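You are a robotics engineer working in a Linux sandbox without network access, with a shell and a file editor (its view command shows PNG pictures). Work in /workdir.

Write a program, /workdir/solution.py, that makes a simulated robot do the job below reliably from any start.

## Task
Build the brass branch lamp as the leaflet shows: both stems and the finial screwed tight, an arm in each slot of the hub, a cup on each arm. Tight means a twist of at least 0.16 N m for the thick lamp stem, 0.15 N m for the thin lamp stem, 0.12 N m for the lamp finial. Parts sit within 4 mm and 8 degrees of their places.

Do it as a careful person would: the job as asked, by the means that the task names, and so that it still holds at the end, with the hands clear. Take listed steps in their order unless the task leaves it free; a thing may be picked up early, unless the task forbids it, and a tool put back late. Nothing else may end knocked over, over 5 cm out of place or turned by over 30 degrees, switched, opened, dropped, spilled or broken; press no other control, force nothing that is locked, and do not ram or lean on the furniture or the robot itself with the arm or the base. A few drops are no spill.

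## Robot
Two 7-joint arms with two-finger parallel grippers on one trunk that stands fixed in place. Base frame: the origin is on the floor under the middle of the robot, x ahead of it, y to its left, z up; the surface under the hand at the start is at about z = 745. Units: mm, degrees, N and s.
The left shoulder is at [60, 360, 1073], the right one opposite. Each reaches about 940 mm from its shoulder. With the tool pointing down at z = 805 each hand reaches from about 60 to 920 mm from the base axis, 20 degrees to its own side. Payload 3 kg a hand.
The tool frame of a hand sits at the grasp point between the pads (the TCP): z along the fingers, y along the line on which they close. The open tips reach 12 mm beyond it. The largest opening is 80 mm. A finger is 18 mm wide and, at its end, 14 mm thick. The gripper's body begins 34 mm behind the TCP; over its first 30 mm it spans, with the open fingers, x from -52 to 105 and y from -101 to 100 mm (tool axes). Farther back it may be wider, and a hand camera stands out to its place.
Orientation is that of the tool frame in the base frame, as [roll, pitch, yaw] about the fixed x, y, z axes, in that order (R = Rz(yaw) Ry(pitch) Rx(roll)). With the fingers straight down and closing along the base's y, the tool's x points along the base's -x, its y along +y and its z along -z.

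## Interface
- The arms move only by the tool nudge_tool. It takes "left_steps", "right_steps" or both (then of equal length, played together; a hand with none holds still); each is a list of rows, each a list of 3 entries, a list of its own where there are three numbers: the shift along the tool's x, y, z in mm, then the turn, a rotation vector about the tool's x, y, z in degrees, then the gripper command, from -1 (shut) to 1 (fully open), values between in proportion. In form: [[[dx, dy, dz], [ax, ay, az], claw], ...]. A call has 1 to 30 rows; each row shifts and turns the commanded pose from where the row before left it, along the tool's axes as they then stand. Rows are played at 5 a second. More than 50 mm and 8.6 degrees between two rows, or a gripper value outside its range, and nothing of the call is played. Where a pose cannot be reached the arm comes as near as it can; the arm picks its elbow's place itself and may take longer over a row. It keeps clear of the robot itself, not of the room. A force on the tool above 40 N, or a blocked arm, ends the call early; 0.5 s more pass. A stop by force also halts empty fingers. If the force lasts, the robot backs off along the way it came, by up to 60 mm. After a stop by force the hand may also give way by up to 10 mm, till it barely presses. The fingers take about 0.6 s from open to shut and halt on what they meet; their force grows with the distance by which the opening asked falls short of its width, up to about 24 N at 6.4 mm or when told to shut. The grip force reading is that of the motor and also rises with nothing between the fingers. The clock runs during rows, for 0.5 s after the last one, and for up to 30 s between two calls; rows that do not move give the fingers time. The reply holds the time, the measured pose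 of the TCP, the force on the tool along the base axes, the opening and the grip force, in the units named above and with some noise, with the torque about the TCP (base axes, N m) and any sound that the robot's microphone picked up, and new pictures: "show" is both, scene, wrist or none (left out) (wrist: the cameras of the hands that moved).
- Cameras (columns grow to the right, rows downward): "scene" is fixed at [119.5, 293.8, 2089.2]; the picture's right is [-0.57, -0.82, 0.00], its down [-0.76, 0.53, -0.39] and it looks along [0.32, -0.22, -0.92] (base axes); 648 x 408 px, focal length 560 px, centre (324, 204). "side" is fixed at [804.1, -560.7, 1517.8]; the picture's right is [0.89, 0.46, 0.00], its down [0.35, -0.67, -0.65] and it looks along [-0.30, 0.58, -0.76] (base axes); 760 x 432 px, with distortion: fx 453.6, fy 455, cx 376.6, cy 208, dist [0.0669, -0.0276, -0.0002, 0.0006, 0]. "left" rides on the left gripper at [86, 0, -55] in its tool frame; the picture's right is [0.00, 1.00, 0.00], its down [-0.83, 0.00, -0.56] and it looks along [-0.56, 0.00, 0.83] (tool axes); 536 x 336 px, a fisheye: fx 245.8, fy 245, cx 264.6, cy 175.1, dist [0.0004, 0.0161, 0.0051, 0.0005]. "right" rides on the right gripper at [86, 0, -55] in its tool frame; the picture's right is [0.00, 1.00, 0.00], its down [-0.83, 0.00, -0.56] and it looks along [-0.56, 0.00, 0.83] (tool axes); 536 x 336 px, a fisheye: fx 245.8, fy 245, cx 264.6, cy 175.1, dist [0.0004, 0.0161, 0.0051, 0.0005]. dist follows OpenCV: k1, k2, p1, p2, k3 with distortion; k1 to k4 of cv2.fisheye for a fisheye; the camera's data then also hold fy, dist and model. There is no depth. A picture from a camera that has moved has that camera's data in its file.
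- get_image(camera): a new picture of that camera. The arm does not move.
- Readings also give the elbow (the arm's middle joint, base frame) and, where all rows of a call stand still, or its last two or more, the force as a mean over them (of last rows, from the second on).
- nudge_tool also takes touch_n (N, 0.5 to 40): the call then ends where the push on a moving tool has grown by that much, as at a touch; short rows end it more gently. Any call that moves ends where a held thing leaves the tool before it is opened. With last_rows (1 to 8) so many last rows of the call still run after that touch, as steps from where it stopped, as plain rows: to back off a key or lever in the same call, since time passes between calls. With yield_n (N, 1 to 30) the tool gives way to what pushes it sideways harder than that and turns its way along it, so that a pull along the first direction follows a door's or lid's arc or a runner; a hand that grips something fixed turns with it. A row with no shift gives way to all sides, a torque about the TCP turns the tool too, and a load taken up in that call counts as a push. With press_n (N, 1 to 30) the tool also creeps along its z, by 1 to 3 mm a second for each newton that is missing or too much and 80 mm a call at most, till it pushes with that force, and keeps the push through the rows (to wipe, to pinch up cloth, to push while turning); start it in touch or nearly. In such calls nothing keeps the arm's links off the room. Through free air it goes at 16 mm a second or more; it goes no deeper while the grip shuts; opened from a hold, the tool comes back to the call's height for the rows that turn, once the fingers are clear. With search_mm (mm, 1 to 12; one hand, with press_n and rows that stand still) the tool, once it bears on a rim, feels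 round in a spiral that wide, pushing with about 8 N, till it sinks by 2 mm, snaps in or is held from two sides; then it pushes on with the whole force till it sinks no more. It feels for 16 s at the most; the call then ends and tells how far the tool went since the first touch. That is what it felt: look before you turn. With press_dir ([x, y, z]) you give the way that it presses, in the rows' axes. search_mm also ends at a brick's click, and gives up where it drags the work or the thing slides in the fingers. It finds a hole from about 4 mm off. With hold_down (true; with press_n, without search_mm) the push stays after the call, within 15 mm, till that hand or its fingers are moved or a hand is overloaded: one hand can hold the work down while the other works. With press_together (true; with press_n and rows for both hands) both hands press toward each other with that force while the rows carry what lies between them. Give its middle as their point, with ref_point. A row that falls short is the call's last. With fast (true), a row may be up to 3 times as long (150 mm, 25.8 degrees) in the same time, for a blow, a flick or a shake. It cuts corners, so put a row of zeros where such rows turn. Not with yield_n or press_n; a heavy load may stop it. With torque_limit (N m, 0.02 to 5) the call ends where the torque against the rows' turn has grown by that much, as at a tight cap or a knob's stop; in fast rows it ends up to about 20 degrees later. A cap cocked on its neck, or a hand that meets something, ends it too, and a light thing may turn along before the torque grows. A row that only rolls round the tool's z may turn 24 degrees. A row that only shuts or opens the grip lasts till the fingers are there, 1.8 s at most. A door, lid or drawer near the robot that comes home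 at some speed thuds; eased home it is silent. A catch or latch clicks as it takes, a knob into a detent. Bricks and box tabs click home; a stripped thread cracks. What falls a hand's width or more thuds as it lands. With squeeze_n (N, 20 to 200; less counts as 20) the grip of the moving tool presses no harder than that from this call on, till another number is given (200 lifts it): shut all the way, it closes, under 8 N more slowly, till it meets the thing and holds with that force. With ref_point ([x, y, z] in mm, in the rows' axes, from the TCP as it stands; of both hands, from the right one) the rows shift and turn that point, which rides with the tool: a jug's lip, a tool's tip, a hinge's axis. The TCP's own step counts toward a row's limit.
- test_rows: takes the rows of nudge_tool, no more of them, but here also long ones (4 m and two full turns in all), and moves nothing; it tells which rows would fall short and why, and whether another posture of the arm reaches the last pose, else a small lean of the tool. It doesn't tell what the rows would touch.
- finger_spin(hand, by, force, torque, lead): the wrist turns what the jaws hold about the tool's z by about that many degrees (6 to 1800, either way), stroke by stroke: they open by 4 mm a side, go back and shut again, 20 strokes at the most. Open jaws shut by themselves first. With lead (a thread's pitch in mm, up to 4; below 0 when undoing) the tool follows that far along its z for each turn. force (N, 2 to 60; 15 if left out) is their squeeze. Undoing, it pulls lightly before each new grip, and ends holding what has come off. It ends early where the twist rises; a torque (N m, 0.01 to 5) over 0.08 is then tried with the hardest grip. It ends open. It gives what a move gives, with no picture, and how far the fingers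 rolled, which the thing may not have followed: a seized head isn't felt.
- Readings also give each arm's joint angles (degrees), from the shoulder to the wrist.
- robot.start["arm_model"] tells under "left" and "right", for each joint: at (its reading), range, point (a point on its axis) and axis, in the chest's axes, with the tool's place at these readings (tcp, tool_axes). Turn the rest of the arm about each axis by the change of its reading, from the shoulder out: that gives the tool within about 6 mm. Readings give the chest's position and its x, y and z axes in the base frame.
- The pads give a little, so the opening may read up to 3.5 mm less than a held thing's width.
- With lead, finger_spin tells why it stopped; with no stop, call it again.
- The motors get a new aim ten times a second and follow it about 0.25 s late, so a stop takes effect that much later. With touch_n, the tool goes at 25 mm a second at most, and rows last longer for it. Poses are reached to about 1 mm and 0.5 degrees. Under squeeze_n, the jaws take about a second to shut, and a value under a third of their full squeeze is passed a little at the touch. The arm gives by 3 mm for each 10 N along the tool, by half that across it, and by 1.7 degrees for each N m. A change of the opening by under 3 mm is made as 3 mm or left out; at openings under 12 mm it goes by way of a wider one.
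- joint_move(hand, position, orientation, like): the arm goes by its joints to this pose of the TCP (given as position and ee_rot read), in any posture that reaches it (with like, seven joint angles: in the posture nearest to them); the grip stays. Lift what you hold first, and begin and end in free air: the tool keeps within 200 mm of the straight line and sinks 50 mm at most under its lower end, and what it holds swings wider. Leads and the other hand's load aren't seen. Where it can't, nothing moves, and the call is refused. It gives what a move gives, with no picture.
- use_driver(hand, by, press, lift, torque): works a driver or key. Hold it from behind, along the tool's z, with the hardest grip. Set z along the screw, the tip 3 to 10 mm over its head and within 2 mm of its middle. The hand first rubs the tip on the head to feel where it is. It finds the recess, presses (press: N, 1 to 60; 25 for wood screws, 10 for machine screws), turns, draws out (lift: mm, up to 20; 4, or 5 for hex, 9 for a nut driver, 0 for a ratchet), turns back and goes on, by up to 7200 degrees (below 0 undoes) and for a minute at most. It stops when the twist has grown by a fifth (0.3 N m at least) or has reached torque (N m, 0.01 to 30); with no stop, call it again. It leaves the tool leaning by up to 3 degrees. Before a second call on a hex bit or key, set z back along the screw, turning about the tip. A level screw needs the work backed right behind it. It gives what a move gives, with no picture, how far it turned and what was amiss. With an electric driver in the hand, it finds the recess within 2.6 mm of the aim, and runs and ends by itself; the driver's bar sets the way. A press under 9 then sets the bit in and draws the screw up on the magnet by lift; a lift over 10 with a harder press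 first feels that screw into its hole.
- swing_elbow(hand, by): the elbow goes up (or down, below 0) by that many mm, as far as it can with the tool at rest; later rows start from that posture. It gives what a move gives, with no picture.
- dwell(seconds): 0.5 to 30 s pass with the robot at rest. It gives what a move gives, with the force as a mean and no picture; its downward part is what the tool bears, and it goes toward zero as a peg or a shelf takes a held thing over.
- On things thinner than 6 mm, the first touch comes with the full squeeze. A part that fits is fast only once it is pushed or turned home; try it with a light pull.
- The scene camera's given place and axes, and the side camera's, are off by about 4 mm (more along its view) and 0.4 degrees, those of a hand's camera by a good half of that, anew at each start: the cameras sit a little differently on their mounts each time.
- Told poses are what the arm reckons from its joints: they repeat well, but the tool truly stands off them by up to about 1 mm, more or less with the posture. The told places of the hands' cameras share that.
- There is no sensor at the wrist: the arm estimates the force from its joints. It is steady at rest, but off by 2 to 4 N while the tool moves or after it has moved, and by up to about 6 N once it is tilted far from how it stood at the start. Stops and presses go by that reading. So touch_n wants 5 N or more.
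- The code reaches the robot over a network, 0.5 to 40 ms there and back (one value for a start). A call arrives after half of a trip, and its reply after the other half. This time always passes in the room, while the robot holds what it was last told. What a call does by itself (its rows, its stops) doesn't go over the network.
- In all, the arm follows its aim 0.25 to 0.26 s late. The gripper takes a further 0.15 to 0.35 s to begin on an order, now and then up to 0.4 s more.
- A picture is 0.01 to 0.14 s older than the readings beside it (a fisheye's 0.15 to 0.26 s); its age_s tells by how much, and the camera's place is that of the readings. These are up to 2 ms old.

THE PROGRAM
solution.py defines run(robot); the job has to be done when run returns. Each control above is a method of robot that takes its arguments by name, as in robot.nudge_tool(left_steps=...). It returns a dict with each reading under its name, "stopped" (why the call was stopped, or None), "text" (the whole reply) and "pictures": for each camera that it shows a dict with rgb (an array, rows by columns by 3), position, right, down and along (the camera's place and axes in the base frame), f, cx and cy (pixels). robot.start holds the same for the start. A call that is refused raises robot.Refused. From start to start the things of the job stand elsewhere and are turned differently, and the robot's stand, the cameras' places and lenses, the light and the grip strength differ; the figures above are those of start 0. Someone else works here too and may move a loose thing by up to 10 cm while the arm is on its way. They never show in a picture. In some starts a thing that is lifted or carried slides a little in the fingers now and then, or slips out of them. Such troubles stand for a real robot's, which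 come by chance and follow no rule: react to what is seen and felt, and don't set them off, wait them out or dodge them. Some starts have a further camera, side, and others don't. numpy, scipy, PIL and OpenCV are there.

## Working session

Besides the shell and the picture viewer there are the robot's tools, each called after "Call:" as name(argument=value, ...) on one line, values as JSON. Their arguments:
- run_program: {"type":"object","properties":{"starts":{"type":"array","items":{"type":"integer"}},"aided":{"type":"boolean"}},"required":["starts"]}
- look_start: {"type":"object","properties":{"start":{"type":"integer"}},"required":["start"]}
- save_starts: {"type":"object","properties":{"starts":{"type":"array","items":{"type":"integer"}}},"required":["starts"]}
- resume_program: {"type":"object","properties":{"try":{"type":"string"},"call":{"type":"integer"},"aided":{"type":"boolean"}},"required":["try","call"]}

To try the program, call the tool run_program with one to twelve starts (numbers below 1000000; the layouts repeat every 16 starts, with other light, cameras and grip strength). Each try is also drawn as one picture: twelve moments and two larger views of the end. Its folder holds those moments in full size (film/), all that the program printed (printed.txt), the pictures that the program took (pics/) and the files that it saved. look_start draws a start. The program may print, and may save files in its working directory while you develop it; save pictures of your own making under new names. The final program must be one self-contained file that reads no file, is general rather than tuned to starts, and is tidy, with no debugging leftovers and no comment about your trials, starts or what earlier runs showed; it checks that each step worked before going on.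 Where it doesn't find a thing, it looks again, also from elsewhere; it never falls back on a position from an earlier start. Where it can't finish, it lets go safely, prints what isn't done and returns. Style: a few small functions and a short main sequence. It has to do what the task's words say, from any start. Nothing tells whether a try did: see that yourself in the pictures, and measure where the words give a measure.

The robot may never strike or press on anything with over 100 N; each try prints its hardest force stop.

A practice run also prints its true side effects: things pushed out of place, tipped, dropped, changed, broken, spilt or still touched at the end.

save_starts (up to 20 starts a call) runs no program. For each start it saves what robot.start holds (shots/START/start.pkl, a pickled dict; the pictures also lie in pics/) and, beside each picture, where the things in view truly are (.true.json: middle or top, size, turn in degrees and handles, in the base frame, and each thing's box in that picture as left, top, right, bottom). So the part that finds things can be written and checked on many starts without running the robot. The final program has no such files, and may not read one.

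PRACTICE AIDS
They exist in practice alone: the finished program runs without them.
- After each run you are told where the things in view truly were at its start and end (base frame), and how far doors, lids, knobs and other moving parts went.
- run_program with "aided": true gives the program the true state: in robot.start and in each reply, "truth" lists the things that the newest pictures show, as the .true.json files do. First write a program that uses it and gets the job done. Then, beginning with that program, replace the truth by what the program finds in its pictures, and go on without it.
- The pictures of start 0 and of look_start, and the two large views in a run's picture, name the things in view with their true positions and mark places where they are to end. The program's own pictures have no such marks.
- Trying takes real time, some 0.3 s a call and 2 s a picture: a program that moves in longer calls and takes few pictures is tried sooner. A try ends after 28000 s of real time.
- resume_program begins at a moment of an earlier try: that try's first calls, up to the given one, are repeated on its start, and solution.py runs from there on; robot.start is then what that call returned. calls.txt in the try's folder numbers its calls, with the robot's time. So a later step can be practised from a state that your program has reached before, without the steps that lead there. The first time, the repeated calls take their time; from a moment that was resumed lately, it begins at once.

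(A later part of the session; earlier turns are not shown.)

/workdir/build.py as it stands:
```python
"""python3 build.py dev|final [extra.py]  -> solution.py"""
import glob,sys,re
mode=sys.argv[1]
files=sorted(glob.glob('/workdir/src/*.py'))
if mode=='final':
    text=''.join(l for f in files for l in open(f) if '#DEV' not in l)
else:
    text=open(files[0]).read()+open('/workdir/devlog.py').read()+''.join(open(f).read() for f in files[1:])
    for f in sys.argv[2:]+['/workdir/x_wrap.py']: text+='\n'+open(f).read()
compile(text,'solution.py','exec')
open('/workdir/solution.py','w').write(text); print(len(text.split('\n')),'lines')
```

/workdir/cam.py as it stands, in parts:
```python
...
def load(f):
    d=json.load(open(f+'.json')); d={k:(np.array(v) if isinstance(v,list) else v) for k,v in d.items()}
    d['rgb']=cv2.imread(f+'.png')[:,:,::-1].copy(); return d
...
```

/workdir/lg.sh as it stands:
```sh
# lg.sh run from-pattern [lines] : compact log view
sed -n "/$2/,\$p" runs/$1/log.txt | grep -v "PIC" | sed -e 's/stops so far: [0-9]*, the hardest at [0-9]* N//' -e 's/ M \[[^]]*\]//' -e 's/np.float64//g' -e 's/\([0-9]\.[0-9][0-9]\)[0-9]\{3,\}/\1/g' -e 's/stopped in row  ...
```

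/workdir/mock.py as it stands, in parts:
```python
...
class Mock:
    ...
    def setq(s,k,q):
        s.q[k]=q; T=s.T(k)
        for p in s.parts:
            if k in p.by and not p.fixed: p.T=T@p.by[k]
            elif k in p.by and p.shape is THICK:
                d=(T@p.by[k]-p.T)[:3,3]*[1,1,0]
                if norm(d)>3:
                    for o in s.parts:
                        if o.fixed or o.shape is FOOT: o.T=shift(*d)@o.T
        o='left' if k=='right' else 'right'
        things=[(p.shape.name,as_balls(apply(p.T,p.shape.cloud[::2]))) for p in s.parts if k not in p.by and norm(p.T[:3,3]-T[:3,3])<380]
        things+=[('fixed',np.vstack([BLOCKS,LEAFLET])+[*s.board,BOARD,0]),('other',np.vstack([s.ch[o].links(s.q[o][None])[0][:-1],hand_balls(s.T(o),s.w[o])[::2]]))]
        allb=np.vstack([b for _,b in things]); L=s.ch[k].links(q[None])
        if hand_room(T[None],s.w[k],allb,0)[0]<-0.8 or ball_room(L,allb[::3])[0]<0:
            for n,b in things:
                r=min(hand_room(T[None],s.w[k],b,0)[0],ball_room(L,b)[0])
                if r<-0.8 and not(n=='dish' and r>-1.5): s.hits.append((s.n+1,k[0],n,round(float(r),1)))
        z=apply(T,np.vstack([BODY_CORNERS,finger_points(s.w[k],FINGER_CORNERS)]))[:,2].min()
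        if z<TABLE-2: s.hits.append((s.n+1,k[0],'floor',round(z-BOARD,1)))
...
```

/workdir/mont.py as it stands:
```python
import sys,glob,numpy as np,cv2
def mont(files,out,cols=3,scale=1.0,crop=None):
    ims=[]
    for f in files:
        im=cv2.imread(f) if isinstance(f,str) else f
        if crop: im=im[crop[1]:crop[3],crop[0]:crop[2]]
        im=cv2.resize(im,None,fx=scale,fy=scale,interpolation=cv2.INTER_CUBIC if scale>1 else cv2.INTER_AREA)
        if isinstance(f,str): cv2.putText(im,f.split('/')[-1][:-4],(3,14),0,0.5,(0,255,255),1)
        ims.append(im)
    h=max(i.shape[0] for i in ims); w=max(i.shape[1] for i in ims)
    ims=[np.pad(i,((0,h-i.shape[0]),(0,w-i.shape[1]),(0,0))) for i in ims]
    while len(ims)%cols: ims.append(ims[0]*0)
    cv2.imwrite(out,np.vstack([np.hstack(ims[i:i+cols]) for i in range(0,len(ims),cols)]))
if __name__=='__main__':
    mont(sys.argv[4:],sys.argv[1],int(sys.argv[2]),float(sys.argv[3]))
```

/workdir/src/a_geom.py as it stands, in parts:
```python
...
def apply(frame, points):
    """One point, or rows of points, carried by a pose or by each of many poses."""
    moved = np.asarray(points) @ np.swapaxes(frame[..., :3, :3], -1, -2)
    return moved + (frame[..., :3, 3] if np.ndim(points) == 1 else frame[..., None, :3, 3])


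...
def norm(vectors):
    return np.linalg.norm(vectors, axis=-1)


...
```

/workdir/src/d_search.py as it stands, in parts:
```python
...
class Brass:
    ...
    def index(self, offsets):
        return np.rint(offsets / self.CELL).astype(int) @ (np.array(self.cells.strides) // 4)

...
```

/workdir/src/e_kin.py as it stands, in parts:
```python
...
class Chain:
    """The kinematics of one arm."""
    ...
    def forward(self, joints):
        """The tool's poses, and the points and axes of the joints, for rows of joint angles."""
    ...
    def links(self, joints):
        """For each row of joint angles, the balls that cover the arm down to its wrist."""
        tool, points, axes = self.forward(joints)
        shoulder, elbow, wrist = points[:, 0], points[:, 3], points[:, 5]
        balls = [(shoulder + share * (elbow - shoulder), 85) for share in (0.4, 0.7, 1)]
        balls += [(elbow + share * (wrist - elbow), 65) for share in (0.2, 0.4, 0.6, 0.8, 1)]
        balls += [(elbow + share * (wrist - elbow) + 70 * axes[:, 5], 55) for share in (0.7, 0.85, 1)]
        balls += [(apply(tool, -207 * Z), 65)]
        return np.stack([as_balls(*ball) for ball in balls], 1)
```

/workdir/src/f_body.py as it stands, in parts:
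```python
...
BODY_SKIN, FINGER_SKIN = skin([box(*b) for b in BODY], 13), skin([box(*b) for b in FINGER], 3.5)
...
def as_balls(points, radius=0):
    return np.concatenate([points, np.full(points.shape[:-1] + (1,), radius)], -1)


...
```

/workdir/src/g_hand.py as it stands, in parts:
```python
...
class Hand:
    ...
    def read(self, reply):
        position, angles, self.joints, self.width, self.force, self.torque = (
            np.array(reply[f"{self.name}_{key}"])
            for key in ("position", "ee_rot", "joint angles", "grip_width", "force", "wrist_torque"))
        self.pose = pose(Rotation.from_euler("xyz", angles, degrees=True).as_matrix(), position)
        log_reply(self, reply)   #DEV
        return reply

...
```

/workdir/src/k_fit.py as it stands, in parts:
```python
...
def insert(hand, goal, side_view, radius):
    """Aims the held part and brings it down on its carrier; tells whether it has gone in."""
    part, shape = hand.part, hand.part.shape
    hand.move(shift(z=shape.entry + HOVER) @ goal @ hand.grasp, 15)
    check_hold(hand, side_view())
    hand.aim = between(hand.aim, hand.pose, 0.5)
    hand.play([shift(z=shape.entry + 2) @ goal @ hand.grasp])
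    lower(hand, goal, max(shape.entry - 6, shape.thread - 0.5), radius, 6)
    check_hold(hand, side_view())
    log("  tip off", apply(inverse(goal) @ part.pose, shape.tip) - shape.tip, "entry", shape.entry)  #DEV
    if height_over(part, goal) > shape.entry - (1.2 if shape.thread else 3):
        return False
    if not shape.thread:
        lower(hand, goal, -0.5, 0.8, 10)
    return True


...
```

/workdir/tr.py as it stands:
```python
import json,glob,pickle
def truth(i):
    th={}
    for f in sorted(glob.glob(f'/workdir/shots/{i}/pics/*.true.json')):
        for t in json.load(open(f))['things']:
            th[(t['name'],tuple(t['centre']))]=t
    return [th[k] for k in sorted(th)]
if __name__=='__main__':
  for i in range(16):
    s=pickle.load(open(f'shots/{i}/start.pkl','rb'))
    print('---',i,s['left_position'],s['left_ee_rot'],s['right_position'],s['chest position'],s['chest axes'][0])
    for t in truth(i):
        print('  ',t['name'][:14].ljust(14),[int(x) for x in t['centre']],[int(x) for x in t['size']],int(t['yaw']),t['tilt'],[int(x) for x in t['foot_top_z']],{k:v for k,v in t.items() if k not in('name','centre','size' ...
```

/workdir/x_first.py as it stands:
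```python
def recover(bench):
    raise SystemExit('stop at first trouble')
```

```bash
cd /workdir; W=220 bash lg.sh 022_start11 RESUME 120; ls runs/022_start11/pics
```

```text
RESUME 131 262.3 263.4
fetch finial [647.4 25.9 953. ] yaw -156.0 tilt 0.0 direct [array([1.3]) array([1.4])]
pick finial right hold 1 cost 23.1 [623.2 -113.6 765.9] yaw -63.2 tilt 92.0
 travel left vias 0 checked 1 cost 126 ends [40. 99.]
 #133 l t266.1 [486.8 420. 1071. ] [179.8 -0.2 65.4] F [2.3 -1.3 0.2] w 30.2 0.0 
 travel right vias 0 checked 1 cost 134 ends [99. 27.8]
 #134 r t269.1 [620.5 -109.6 825.8] [-179.9 -1.8 -63.6] F [0.2 2.1 0.6] w 73.7 0.2 
 see support 0.87 moved ((0.50) (0.20))
 finial [623.2 -113.1 765.8] yaw -63.0 tilt 92.1 | middle-truth [0.5 0.2 -0. ] true yaw 39.0 tilt 92
 #136 r t271.1 [621.8 -109.9 790.9] [179.8 -2.4 -63.6] F [-0.7 2.5 1.5] w 31.4 0.0 
 #137 r t273.7 [622.2 -110.6 765.8] [179.8 -2.4 -63.6] F [-1.9 1.2 1. ] w 31.4 0.1 TOUCH9
 short 1.5 low True
 #138 r t274.9 [622.2 -110.7 765.8] [179.8 -2.4 -63.6] F [-1.8 1.1 0.6] w 17.1 37.4 
 width 17.1 nominal 17.6
 #139 r t276.0 [621.5 -110.5 811. ] [179.8 -2.4 -63.6] F [-0.4 1. -2.5] w 17.1 36.9 
 hold finial support 0.50 12 change [-0.1 -0.1 -0.1] [-0. -0. 0.]
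 finial [622.7 -112.7 811.1] yaw -69.1 tilt 92.1 | middle-truth [0.1 0.7 0.3] true yaw 40.0 tilt 92
handover right to hold 0 cost 9.6 [558. -70. 990.] yaw 120.0 tilt 0.0
 travel right vias 0 checked 1 cost 108 ends [28.6 36.7]
 #141 r t278.7 [539.5 -107.6 856.8] [150.8 44.3 -82.5] F [-1.8 1.3 -2.6] w 17.1 37.0 
 #142 r t282.2 [556.7 -68. 991.3] [-160.6 89.4 -40.6] F [-2. 0.8 -2.7] w 17.1 36.3 
 #143 r t283.3 [558.1 -69.5 992.3] [-164.8 89.8 -44.9] F [-1.9 1.4 -3.4] w 17.1 37.2 
 travel left vias 0 checked 1 cost 129 ends [99. 18.5]
 #144 l t285.4 [557.8 -70.8 1078.9] [180.0 0.1 -30.1] F [2.6 0.5 0.2] w 30.2 0.1 
 hold finial support 0.79 47 change [-0. 0.3 -0.2] [-0. -0.9 0.4]
 finial [558. -69.7 989.8] yaw 119.9 tilt 1.0 | middle-truth [0.4 -0. 0.7] true yaw -52.0 tilt 1
 #147 l t287.5 [560. -69.7 1063.8] [-179.7 1.0 -30.2] F [3. -0.4 1.4] w 38.3 0.1 
 #148 l t289.8 [559.5 -69.1 1018.5] [-179.7 1.0 -30.2] F [3.4 -0.5 3.5] w 38.3 0.1 
 #149 l t290.9 [558.7 -69.7 1018.5] [-179.8 1.0 -30.2] F [2.2 -2.4 3.4] w 23.9 37.3 
 width 23.9 nominal 24.5
 #150 r t292.1 [557.3 -69.7 992. ] [-176.2 89.9 -56.4] F [-1.9 1.4 -1.4] w 31.0 0.0 
 #151 r t293.4 [587.6 -122.2 992.6] [-176.1 89.8 -56.2] F [-2. 1.9 -1.7] w 31.0 0.0 
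 hold finial support 0.76 70 change [0.2 -0.9 0.4] [0.5 -1.1 0.2]
 finial [558.6 -68.2 989.4] yaw 149.6 tilt 2.2 | middle-truth [0.2 0.1 0.2] true yaw -52.0 tilt 1
seat finial left [647.4 25.9 953. ] yaw 174.0 tilt 0.0
 travel right vias 0 checked 1 cost 143 ends [14.5 99. ]
 #154 r t296.5 [486.6 -420.4 1070.2] [-179.9 0.3 -48.7] F [-0.2 1.9 -0.9] w 31.0 0.1 
 travel left vias 0 checked 1 cost 57 ends [63.2 67. ]
 #155 l t298.4 [652. 83.9 1039.2] [179.7 -1.0 -5.7] F [4.3 -2.4 -1.5] w 23.8 37.1 
 lamp left support 0.94 218 moved [0.3 0. 0. ] to [647.7 26. ]
 hold finial support 0.84 66 change [-1. 0.9 0.4] [-0.4 -0.1 0. ]
 finial [651.1 83.8 1009.6] yaw 174.0 tilt 0.3 | middle-truth [0.2 -0.1 -0.5] true yaw -28.0 tilt 2
 #157 r t300.5 [487. -420.1 1069.9] [-179.9 0.0 -48.7] F [-0.8 1.6 0.5] w 79.8 0.0 
 peek right rating 1.1 cost 5.1 eye [646.2 -231.1 1010.7] tilt 51
 travel right vias 0 checked 1 cost 97 ends [99. 84.9]
 #158 r t304.1 [646.2 -133.3 1042.4] [-179.8 51.0 -89.7] F [-2.7 -1.4 -1.6] w 79.8 0.1 
 lamp right support 0.88 197 moved [-0.8 0.9 -1. ] to [647. 26.8]
 hold finial support 0.79 68 change [1.3 0. -0.7] [-0.2 -1.4 0.2]
 finial [651.7 83.7 1010.4] yaw 173.8 tilt 1.7 | middle-truth [1.4 -0.2 0.3] true yaw -28.0 tilt 2
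 #160 l t306.7 [647.5 27.3 996. ] [179.9 -3.1 -5.6] F [5.2 -2. -0.4] w 23.8 36.6 
 lamp right support 0.90 208 moved [-0.7 0.5 -0.7] to [647. 26.4]
 hold finial support 0.56 16 change [0.1 0. 0.9] [0.3 1.2 -0. ]
 finial [648.9 27.1 966.4] yaw 174.0 tilt 1.6 | middle-truth [1.3 -0.8 -0.7] true yaw -28.0 tilt 4
 #162 l t307.9 [647.1 26.7 993.4] [179.8 -1.7 -5.7] F [2.8 -1.6 -0.6] w 23.8 37.0 
 #163 l t309.3 [647.6 26.1 988.4] [179.8 -1.7 -5.7] F [5.3 -4.3 0.3] w 23.9 37.0 TOUCH3
 lowered to 5.7 of 5.5
 lamp right support 0.87 188 moved [-0.8 0.7 -0.7] to [647. 26.7]
 hold finial support 0.54 14 change [-0.5 -0. -1.2] [0. -1.1 0. ]
 finial [647.2 26.1 959.9] yaw 173.9 tilt 1.0 | middle-truth [0.6 0.1 0.8] true yaw -28.0 tilt 0
 tip off [0.5 -0.1 6.9] entry 8
 #165 l t310.6 [647.9 26.6 995.4] [179.9 -2.4 -5.6] F [3.6 -1.9 0.9] w 23.9 37.0 
 lamp right support 0.88 199 moved [-0.8 0.6 -0.7] to [646.9 26.5]
 hold finial support 0.59 18 change [-0.4 0. 0.7] [-0.1 0.3 -0. ]
 finial [647.6 26.6 966.2] yaw 174.0 tilt 0.1 | middle-truth [-0.4 -0.4 1.1] true yaw -28.0 tilt 1
 #167 l t311.7 [647.6 26.7 991.8] [179.9 -2.4 -5.7] F [3.2 -0.3 0.5] w 23.9 37.3 
 #168 l t312.9 [647.9 25.9 989. ] [-180.0 -2.4 -5.6] F [2.3 -0.9 4. ] w 23.8 36.8 
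 #169 l t315.4 [647.5 26.1 989. ] [179.9 -2.6 -5.6] F [7.2 -3.4 3.1] w 23.8 36.9 
 #170 l t316.1 [647.7 26. 989. ] [-180.0 -2.5 -5.6] F [3.3 -1.7 4.2] w 23.8 37.1 
 lowered to 6.8 of 5.5
 lamp right support 0.89 196 moved [-0.8 0.5 -0.6] to [646.9 26.5]
 hold finial support 0.59 17 change [0.1 -0. -0. ] [0.1 -0.3 0. ]
 finial [647.5 26.1 959.8] yaw 174.0 tilt 0.2 | middle-truth [0.5 -0. 0.7] true yaw -28.0 tilt 0
 tip off [0.2 -0.1 6.8] entry 8
 #172 l t317.3 [647.5 26.3 994.2] [179.9 -2.5 -5.6] F [1.9 -2. 1.3] w 23.8 37.0 
 lamp right support 0.89 204 moved [-0.7 0.9 -0.9] to [647. 26.8]
 hold finial support 0.60 18 change [0.1 -0. -1.4] [0. 0.5 0. ]
 finial [647.6 26.3 966.4] yaw 173.9 tilt 0.4 | middle-truth [0.4 -0.7 0.3] true yaw -28.0 tilt 0
 #174 l t318.4 [647.6 26.5 990.9] [179.5 -2.1 -5.1] F [2.6 -1.2 0. ] w 23.9 36.7 
 #175 l t319.8 [647.7 26.1 989. ] [179.6 -2.1 -5.1] F [2.3 -1.5 2.8] w 23.9 36.8 TOUCH3
 #176 l t320.7 [647.8 26. 988.9] [179.7 -2.1 -5.6] F [2.1 -2. 5.7] w 23.9 37.0 
 #177 l t323.2 [647.4 26.2 989. ] [179.6 -2.2 -5.6] F [7.4 -3.5 2.1] w 23.9 36.9 
 #178 l t324.2 [647.7 26.1 989. ] [179.6 -2.1 -5.6] F [2.3 -2.3 4.6] w 23.9 37.2 
 lowered to 8.2 of 5.5
 lamp right support 0.91 208 moved [-0.9 0.7 -0.7] to [646.8 26.7]
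 hold finial support 0.52 13 change [0.5 -0. 1.2] [0.2 -0.2 -0. ]
 finial [648. 26.1 960. ] yaw 173.9 tilt 0.2 | middle-truth [1.1 0. 0.9] true yaw -28.0 tilt 0
 tip off [-0.3 -0.1 7. ] entry 8
TROUBLE the finial does not go in
Traceback (most recent call last):
 File "solution.py" line 1499 in run
 try: _run(Spy(robot))
 ~~~~^^^^^^^^^^^^
 File "solution.py" line 1482 in run
 finish(bench)
 ~~~~~~^^^^^^^
 File "solution.py" line 1461 in finish
 build_column(bench)
 ~~~~~~~~~~~~^^^^^^^
 File "solution.py" line 1429 in build_column
 if not mount(bench shape carrier offset):
 ~~~~~^^^^^^^^^^^^^^^^^^^^^^^^^^^^^^^
 File "solution.py" line 1388 in mount
 recover(bench)
 ~~~~~~~^^^^^^^
 File "solution.py" line 1485 in recover
 raise SystemExit('stop at first trouble')
SystemExit: stop at first trouble

159_left.json
159_left.png
164_right.json
164_right.png
169_right.json
169_right.png
175_right.json
175_right.png
176_left.json
176_left.png
182_right.json
182_right.png
183_left.json
183_left.png
187_left.json
187_left.png
190_right.json
190_right.png
192_right.json
192_right.png
195_right.json
195_right.png
197_right.json
197_right.png
203_right.json
203_right.png
205_right.json
205_right.png
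211_right.json
211_right.png
```

```bash
cd /workdir && python3 - <<'EOF'
import cv2,numpy as np
ims=[cv2.imread(f'runs/022_start11/pics/{n}_right.png') for n in (187+3,192,197,211)]
a=cv2.resize(ims[0],None,fx=1.5,fy=1.5)
c=[cv2.resize(i[110:230,205:325],None,fx=4.2,fy=4.2,interpolation=cv2.INTER_CUBIC) for i in ims[1:3]]
cv2.imwrite('v/a.png',np.hstack([a]+c))
EOF
```

```text
(no output)
```

View /workdir/v/a.png

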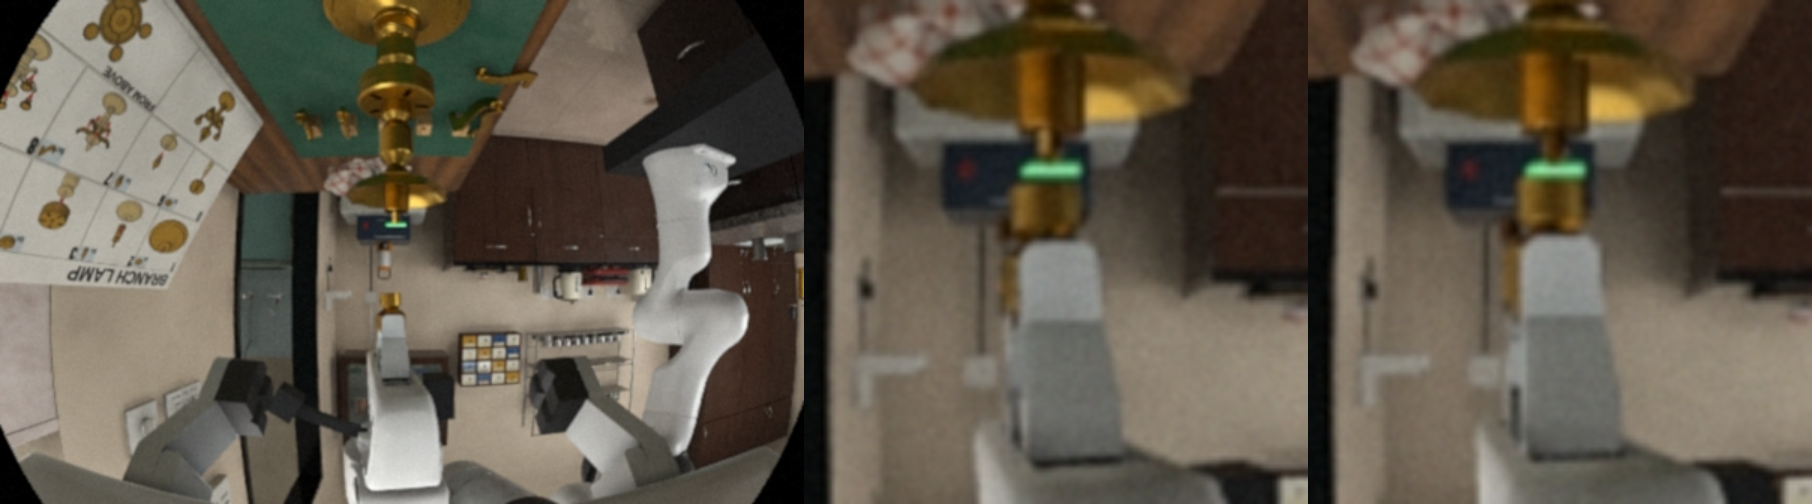

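```bash
cd /workdir && sed -i 's/if height_over(part, goal) > shape.entry - (1.2 if shape.thread else 3):/if height_over(part, goal) > shape.entry - (0.4 if shape.thread else 3):/' src/k_fit.py && python3 build.py dev x_resume.py x_first.py
```

```text
1502 lines
```

Call:
resume_program(try="018_start11", call=131, aided=true)

```text
start 11: the program ran to its end; ended at 501 s after 49 calls; force stops 0; side effects: samai finial is still touched; picture: runs/023_start11/film.png
truly, at the start (base frame, mm): slotted lamp hub middle [718.0, -152.0, 764.0], turned -67.0 degrees; lamp arm middle [513.0, 274.0, 756.0], turned 84.0 degrees; lamp arm middle [540.0, 214.0, 767.0], turned -133.0 degrees; lamp arm middle [518.0, 143.0, 756.0], turned -4.0 degrees; lamp arm middle [716.0, 227.0, 776.0], turned -90.0 degrees; lamp arm middle [771.0, 227.0, 776.0], turned -90.0 degrees; wick cup middle [523.0, -169.0, 766.0], turned 80.0 degrees; wick cup middle [654.0, -304.0, 766.0], turned -161.0 degrees; wick cup middle [762.0, -234.0, 766.0], turned -127.0 degrees; wick cup middle [567.0, -323.0, 766.0], turned 65.0 degrees; wick cup middle [752.0, -315.0, 766.0], turned 125.0 degrees; top dish middle [596.0, 366.0, 765.0], turned -111.0 degrees; thick lamp stem middle [571.0, -101.0, 798.0], turned -90.0 degrees; thin lamp stem middle [631.0, -161.0, 800.0], turned -90.0 degrees; lamp finial middle [612.0, -92.0, 765.0], turned 39.0 degrees; lamp foot middle [691.0, 29.0, 773.0], turned -90.0 degrees
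truly, at the end (base frame, mm): slotted lamp hub middle [647.0, 24.0, 857.0], turned -169.0 degrees; lamp arm middle [513.0, 274.0, 756.0], turned 84.0 degrees; lamp arm middle [540.0, 214.0, 767.0], turned -133.0 degrees; lamp arm middle [516.0, 143.0, 756.0], turned -4.0 degrees; lamp arm middle [716.0, 227.0, 776.0], turned -90.0 degrees; lamp arm middle [771.0, 227.0, 776.0], turned -90.0 degrees; wick cup middle [523.0, -169.0, 766.0], turned 80.0 degrees; wick cup middle [654.0, -304.0, 766.0], turned -161.0 degrees; wick cup middle [762.0, -234.0, 766.0], turned -127.0 degrees; wick cup middle [567.0, -323.0, 766.0], turned 65.0 degrees; wick cup middle [752.0, -315.0, 766.0], turned 125.0 degrees; top dish middle [646.0, 23.0, 942.0], turned -177.0 degrees; thick lamp stem middle [647.0, 25.0, 831.0], turned -26.0 degrees; thin lamp stem middle [647.0, 24.0, 915.0], turned -28.0 degrees; lamp finial middle [646.0, 23.0, 978.0], turned -118.0 degrees; green parts board middle [671.0, 29.0, 759.0], turned -90.0 degrees
arm: the left arm was stopped on its way
ENDED SystemExit('stop at first trouble')
```

```bash
cd /workdir; r=$(ls runs | tail -1); echo $r; W=200 bash lg.sh $r "tip off" 130
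```

```text
023_start11
 tip off [0.3 0.7 7. ] entry 8
 #165 l t307.7 [647.8 26.5 988.9] [-180.0 -0.5 -5.9] F [3.3 -0.8 1.3] w 37.8 0.1 
 travel right vias 0 checked 1 cost 97 ends [38.5 99. ]
 #166 r t310.0 [486.9 -420.3 1070.8] [179.8 0.0 -73.3] F [-0.8 2.5 -0.3] w 79.8 0.1 
 #167 l t311.0 [647.4 25.3 988.9] [180.0 -0.1 -5.9] F [2.3 -0.5 2.3] w 37.8 0.1 
 #168 l t373.5 [647.1 25.7 987. ] [179.9 -0.5 -46.2] F [1.9 -0.9 -0.2] w 38.1 0.0 fingers rolled: 940.0 | strokes: 6
 #169 l t436.7 [647.1 26. 984.9] [179.4 -0.3 -66.5] F [2. -0.5 0.8] w 38.1 0.0 fingers rolled: 920.0 | strokes: 6
 #170 l t484.0 [647. 26. 984.5] [-179.2 -0.2 134.6] F [2.1 -1.5 2.2] w 38.2 0.1 the twist at the wrist rose to the torque asked for fingers rolled: 389.0 | strokes: 5
 turned 2249.0
 #171 l t485.1 [647.5 26.9 1044.2] [-179.2 -0.2 134.6] F [3.1 -0.6 1.2] w 38.2 0.1 
 lamp left support 0.77 118 moved [-0.8 0.3 -0. ] to [647. 25.7]
 seated? finial support 0.74 34 [0. 0. -0.9] [-0.4 -0.2 1.1]
 finial [647. 25.7 953. ] yaw 174.0 tilt 0.0 | middle-truth [0. -0.3 -0.1] true yaw -118.0 tilt 0
CHECKPOINT call 172 lamp 6
 peek left rating 0.4 cost 0.0 eye [564.5 168.5 1008. ] tilt 14
 travel left vias 1 checked 7 cost 122 ends [31.6 27.6]
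 #173 l t486.8 [612.9 84.9 1084.8] [-180.0 14.1 119.8] F [2.1 1.2 0.8] w 38.2 0.1 
 #174 l t488.6 [612.7 85.2 975.7] [-180.0 14.0 119.9] F [3.2 -0.4 0.9] w 38.2 0.0 
 peek right rating 0.4 cost 0.0 eye [564.5 -117.2 1008. ] tilt 14
 travel left vias 0 checked 1 cost 97 ends [27.9 99. ]
 #176 l t490.8 [487. 420.7 1070.6] [179.9 0.1 143.7] F [0.4 0.6 1. ] w 38.2 0.1 
 travel right vias 0 checked 1 cost 106 ends [99. 28.8]
 #177 r t493.5 [612.7 -32.8 975.3] [180.0 13.9 -119.9] F [-0.7 -0.5 0.3] w 79.8 0.2 
 lamp left support 0.90 435 moved [0.3 -0. -0. ] to [647.4 25.6]
 slots [((0.03) (-24.4)) ((0.61) (-0.5)) ((0.6) (-0.4)) ((0.6) (-0.3)) ((0.6) (-0.2)) ((0.05) (21.9))]
 hub [647.4 25.6 845. ] yaw 29.5 tilt 0.0 | middle-truth [0.4 -0.4 -0.2] true yaw -168.0 tilt 0
fetch arm [697.8 54.2 870.9] yaw 29.5 tilt 0.0 direct [array([2.3 1.9 3.2 inf inf]) array([inf inf inf inf inf])]
pick arm left hold 0 cost 20.6 [771.7 225.7 775.9] yaw -90.0 tilt 1.8
 travel right vias 0 checked 1 cost 104 ends [28.2 99. ]
 #179 r t496.3 [487. -420.4 1071.1] [-179.9 0.2 -149.5] F [0.2 2. 1.1] w 79.8 0.0 
 travel left vias 0 checked 1 cost 187 ends [99. 21.2]
 #180 l t500.6 [775.3 193.4 840.9] [-179.1 21.6 -89.3] F [2.1 -0.3 1.1] w 38.2 0.0 the left forearm leant on something up to 29 N
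TROUBLE the left arm was stopped on its way
Traceback (most recent call last):
 File "solution.py" line 1499 in run
 try: _run(Spy(robot))
 ~~~~^^^^^^^^^^^^
 File "solution.py" line 1482 in run
 finish(bench)
 ~~~~~~^^^^^^^
 File "solution.py" line 1462 in finish
 build_branches(bench)
 ~~~~~~~~~~~~~~^^^^^^^
 File "solution.py" line 1445 in build_branches
 mount(bench ARM carrier offset)
 ~~~~~^^^^^^^^^^^^^^^^^^^^^^^^^^^^^
 File "solution.py" line 1388 in mount
 recover(bench)
 ~~~~~~~^^^^^^^
 File "solution.py" line 1485 in recover
 raise SystemExit('stop at first trouble')
SystemExit: stop at first trouble
```

```bash
cd /workdir; ls runs/023_start11/film; Q=1 W=250 bash lg.sh 023_start11 "fetch arm" 8; cat runs/023_start11/printed.txt
```

```text
00_262s.png
01_276s.png
02_276s.png
03_291s.png
04_306s.png
05_306s.png
06_374s.png
07_374s.png
08_437s.png
09_484s.png
10_484s.png
11_501s.png
fetch arm [697.8 54.2 870.9] yaw 29.5 tilt 0.0 direct [array([2.3 1.9 3.2 inf inf]) array([inf inf inf inf inf])]
pick arm left hold 0 cost 20.6 [771.7 225.7 775.9] yaw -90.0 tilt 1.8
 travel right vias 0 checked 1 cost 104 ends [28.2 99. ]
 #179 r t496.3 [487. -420.4 1071.1] [-179.9 0.2 -149.5] F [0.2 2. 1.1] w 79.8 0.0 q [-7 -20 -1 140 0 60 -38] 
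 travel left vias 0 checked 1 cost 187 ends [99. 21.2]
 #180 l t500.6 [775.3 193.4 840.9] [-179.1 21.6 -89.3] F [2.1 -0.3 1.1] w 38.2 0.0 q [37 58 -28 71 4 62 108] the left forearm leant on something up to 29 N
TROUBLE the left arm was stopped on its way
Traceback (most recent call last):
arm: the left arm was stopped on its way
ENDED SystemExit('stop at first trouble')
```

View /workdir/runs/023_start11/film.png

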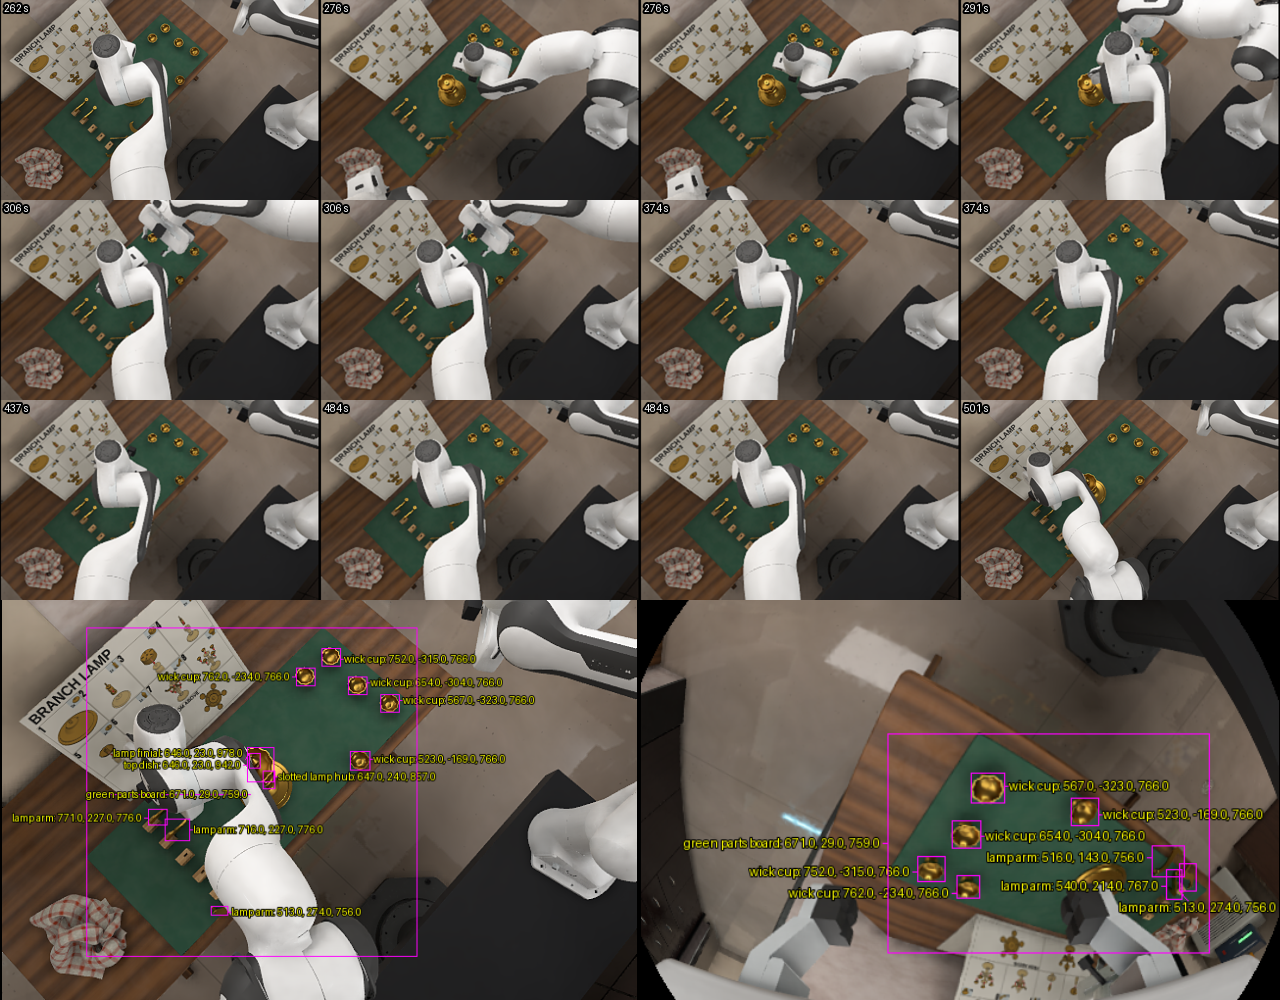

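```bash
cd /workdir && cat > t8.py <<'EOF'
from dev import *
st=pickle.load(open('runs/023_start11/state172.pkl','rb'))
s0=pickle.load(open('shots/11/start.pkl','rb'))
ch=Chain(s0,'left'); q=np.array([37,58,-28,71,4,62,108.])
T,p,a=(x[0] for x in ch.forward(q[None])); print(T,p,a,sep='\n')
L=ch.links(q[None])[0]
for name,pt in (('tip',[646,22,1001]),('ball',[646,22,978]),('dishrim',[646,60,943])):
    d=np.array(pt)-p[5]; e3=np.cross(a[4],a[5])
    print(name,'along5',d@a[4],'along6',d@a[5],'third',d@e3,'balls',(norm(L[:,:3]-pt)-L[:,3]).round(0))
print('elbow',(p[3]-p[5])@np.array([a[4],a[5],e3]).T, 'tool',(T[:3,3]-p[5])@np.array([a[4],a[5],e3]).T)
EOF
python3 t8.py; python3 - <<'EOF'
import cv2
a=cv2.imread('/workdir/runs/023_start11/film/11_501s.png'); print(a.shape)
cv2.imwrite('/workdir/v/a.png',cv2.resize(a,None,fx=2,fy=2))
EOF
pip list 2>/dev/null | grep -i -E "mujoco|robosuite|bullet|franka|trimesh"
```

```text
[[  0.01  -1.    -0.   769.93]
 [ -0.93  -0.01   0.36 184.43]
 [ -0.36  -0.    -0.93 831.68]
 [  0.     0.     0.     1.  ]]
[[  60.1   359.8  1072.9 ]
 [  60.1   359.8  1072.9 ]
 [ 274.08  198.51 1240.34]
 [ 328.29  206.2  1178.58]
 [ 686.36  134.04 1034.33]
 [ 686.36  134.04 1034.33]
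 [ 770.1   148.16  924.87]]
[[ 0.    0.   -1.  ]
 [ 0.6   0.8  -0.  ]
 [-0.68  0.51 -0.53]
 [ 0.33  0.85  0.4 ]
 [-0.84  0.08  0.54]
 [ 0.3   0.89  0.35]
 [ 0.   -0.36  0.93]]
tip along5 7.366402860612614 along6 -123.25212046933133 third -6.842945085252794 balls [479. 398. 323. 269. 198. 132.  79.  59. 170. 146. 139.  89.]
ball along5 -4.949886685439215 along6 -131.19254768428564 third 10.884637537482627 balls [484. 405. 333. 280. 209. 143.  91.  67. 181. 157. 147.  94.]
dishrim along5 -20.731426218637893 along6 -109.5104655588723 third 55.041181470671475 balls [477. 402. 337. 282. 210. 143.  87.  59. 174. 146. 134.  92.]
elbow [383.98   5.75  82.19] tool [-174.87    0.07  141.46]
(400, 640, 3)
```

View /workdir/v/a.png

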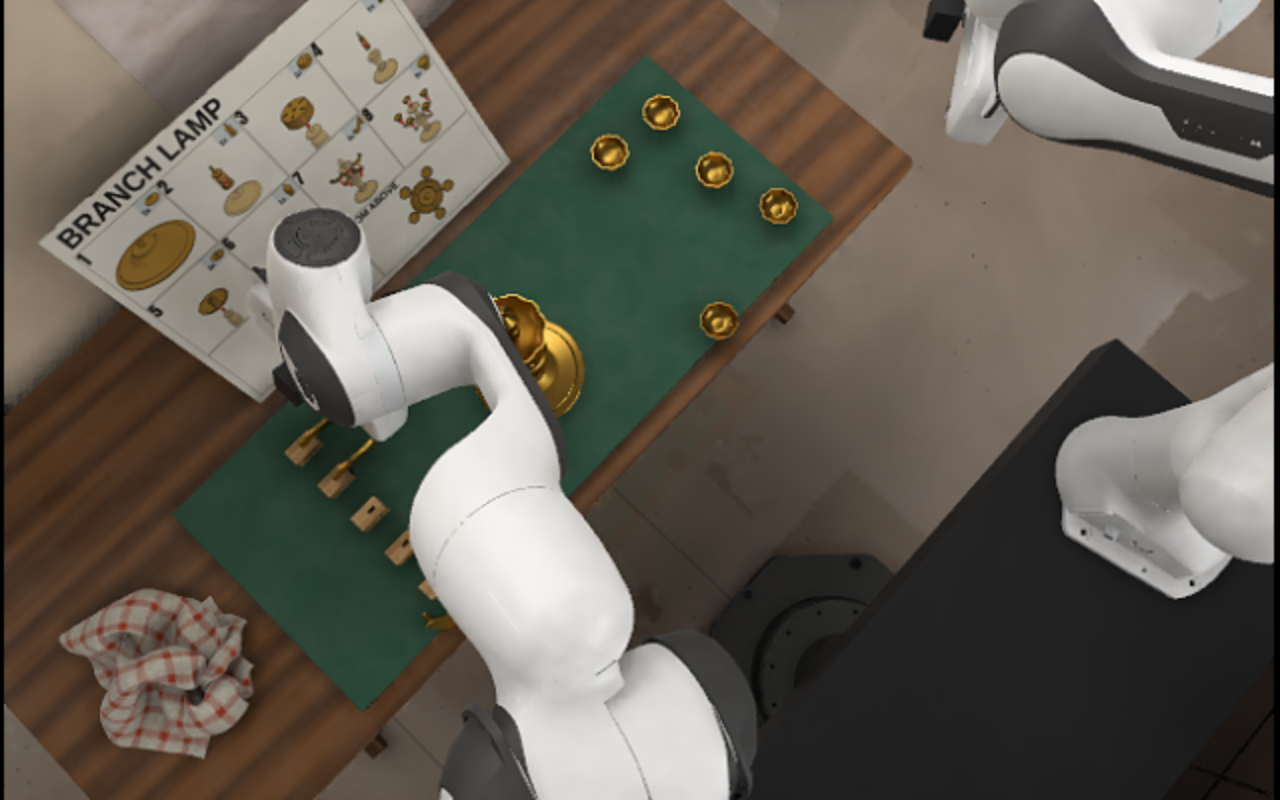

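```bash
cd /workdir && python3 - <<'EOF'
p='src/e_kin.py'; s=open(p).read()
a=s.index('        shoulder, elbow, wrist = points')
b=s.index('        return np.stack([as_balls(*ball)')
s=s[:a]+'''        shoulder, elbow, wrist = points[:, 0], points[:, 3], points[:, 5]
        balls = [(shoulder + share * (points[:, 2] - shoulder), 80) for share in (0.3, 0.55, 0.8)]
        balls += [(elbow + side * axes[:, 3], 72) for side in (-50, 50)]
        balls += [(wrist + back * axes[:, 4] - side * axes[:, 5], 64)   # the forearm bends to one side of the wrist
                  for back, side in ((340, 0), (280, 0), (220, 0), (170, 40), (115, 62), (60, 75), (0, 80), (0, 40), (0, -10))]
        balls += [(apply(tool, -back * Z), 60) for back in (250, 195)]
'''+s[b:]
open(p,'w').write(s)
EOF
grep -n "links\[" src/*; cat > t8.py <<'EOF'
from dev import *
def ov(im,cam,ch,q,sc):
    R=np.array([cam[k] for k in('right','down','along')]); 
    T=ch.forward(q[None])[0][0]
    for b in ch.links(q[None])[0]:
        l=R@(b[:3]-cam['position']); cv2.circle(im,(int(sc*(cam['cx']+cam['f']*l[0]/l[2])),int(sc*(cam['cy']+cam['f']*l[1]/l[2]))),int(sc*cam['f']*b[3]/l[2]),(0,0,255),1)
    for b in apply(T,BODY_SKIN[::3]):
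        l=R@(b[:3]-cam['position']); cv2.circle(im,(int(sc*(cam['cx']+cam['f']*l[0]/l[2])),int(sc*(cam['cy']+cam['f']*l[1]/l[2]))),1,(255,0,0),-1)
s0=pickle.load(open('shots/11/start.pkl','rb')); cam=s0['pictures']['scene']
ch={k:Chain(s0,k) for k in('left','right')}
a=cv2.resize(cv2.imread('runs/023_start11/film/11_501s.png'),(648*3//2,408*3//2))
ov(a,cam,ch['left'],np.array([37,58,-28,71,4,62,108.]),1.5); ov(a,cam,ch['right'],np.array([-7,-20,-1,140,0,60,-38.]),1.5)
s0=pickle.load(open('shots/0/start.pkl','rb')); cam=s0['pictures']['side']
b=cv2.resize(cam['rgb'][:,:,::-1],None,fx=612/432,fy=612/432)
for k in ch: c=Chain(s0,k); ov(b,cam,c,c.at,612/432)
cv2.imwrite('v/a.png',np.hstack([a,b]))
EOF
python3 t8.py
```

```text
src/g_hand.py:123:        return np.vstack([hand_balls(tool, self.width)[::3], links[:-1], pillar])
```

View /workdir/v/a.png

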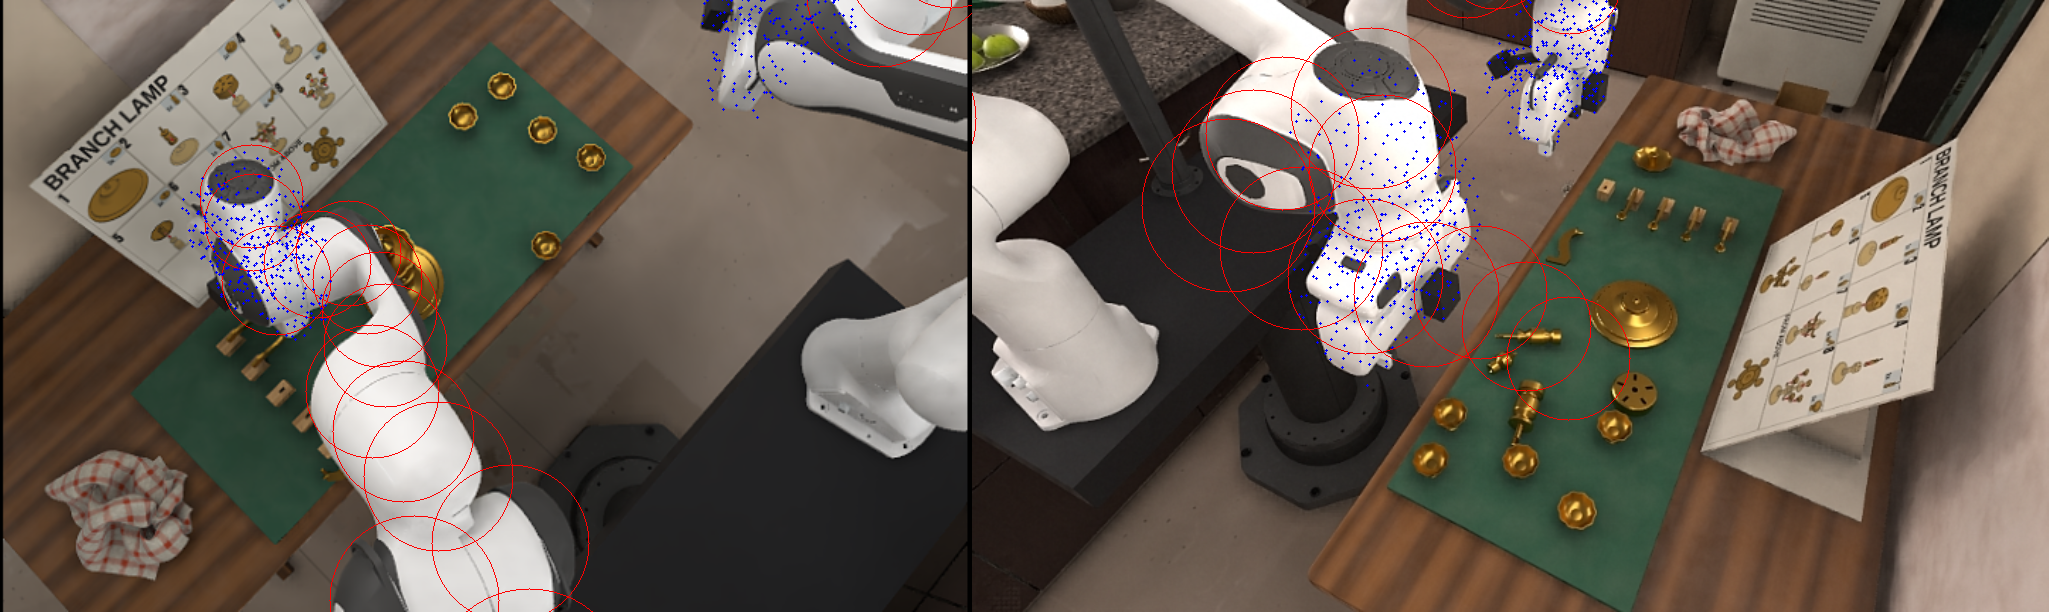

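```bash
cd /workdir && python3 - <<'EOF'
p='src/e_kin.py'; s=open(p).read()
s=s.replace('''        balls += [(wrist + back * axes[:, 4] - side * axes[:, 5], 64)   # the forearm bends to one side of the wrist
''','''        backward, rightward = (axes[:, i] * np.sign(self.axes[i] @ way) for i, way in ((4, -X), (5, -Y)))
        balls += [(wrist + back * backward + side * rightward, 64)   # the forearm bends to the right of the wrist
''')
open(p,'w').write(s)
EOF
sed -i 's/links\[:-1\], pillar/links[:-2], pillar/' src/g_hand.py; sed -i 's/\[0\]\[:-1\],hand_balls/[0][:-2],hand_balls/' mock.py; python3 t8.py; python3 - <<'EOF'
import pickle
for n in (0,5,9):
    s=pickle.load(open(f'/workdir/shots/{n}/start.pkl','rb'))
    for k in ('left','right'): print(k,s['arm_model'][k]['axis'][4:6],s['arm_model'][k]['range'])
EOF
```

```text
left [[-0.6953, 0.3262, 0.6404], [0.4248, 0.9053, 0.0001]] [[-164.0, 164.0], [-99.0, 99.0], [-164.0, 164.0], [6.0, 174.0], [-164.0, 164.0], [-33.0, 179.0], [-209.0, 119.0]]
right [[0.7288, 0.1852, -0.6592], [-0.2462, 0.9692, 0.0001]] [[-164.0, 164.0], [-99.0, 99.0], [-164.0, 164.0], [6.0, 174.0], [-164.0, 164.0], [-33.0, 179.0], [-209.0, 119.0]]
left [[-0.885, 0.1698, 0.4335], [0.1885, 0.9821, 0.0001]] [[-164.0, 164.0], [-99.0, 99.0], [-164.0, 164.0], [6.0, 174.0], [-164.0, 164.0], [-33.0, 179.0], [-209.0, 119.0]]
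right [[0.789, 0.1058, -0.6052], [-0.134, 0.991, -0.0014]] [[-164.0, 164.0], [-99.0, 99.0], [-164.0, 164.0], [6.0, 174.0], [-164.0, 164.0], [-33.0, 179.0], [-209.0, 119.0]]
left [[-0.6783, 0.4576, 0.5749], [0.5591, 0.8291, -0.0002]] [[-164.0, 164.0], [-99.0, 99.0], [-164.0, 164.0], [6.0, 174.0], [-164.0, 164.0], [-33.0, 179.0], [-209.0, 119.0]]
right [[0.8081, 0.0254, -0.5885], [-0.0314, 0.9995, 0.0]] [[-164.0, 164.0], [-99.0, 99.0], [-164.0, 164.0], [6.0, 174.0], [-164.0, 164.0], [-33.0, 179.0], [-209.0, 119.0]]
```

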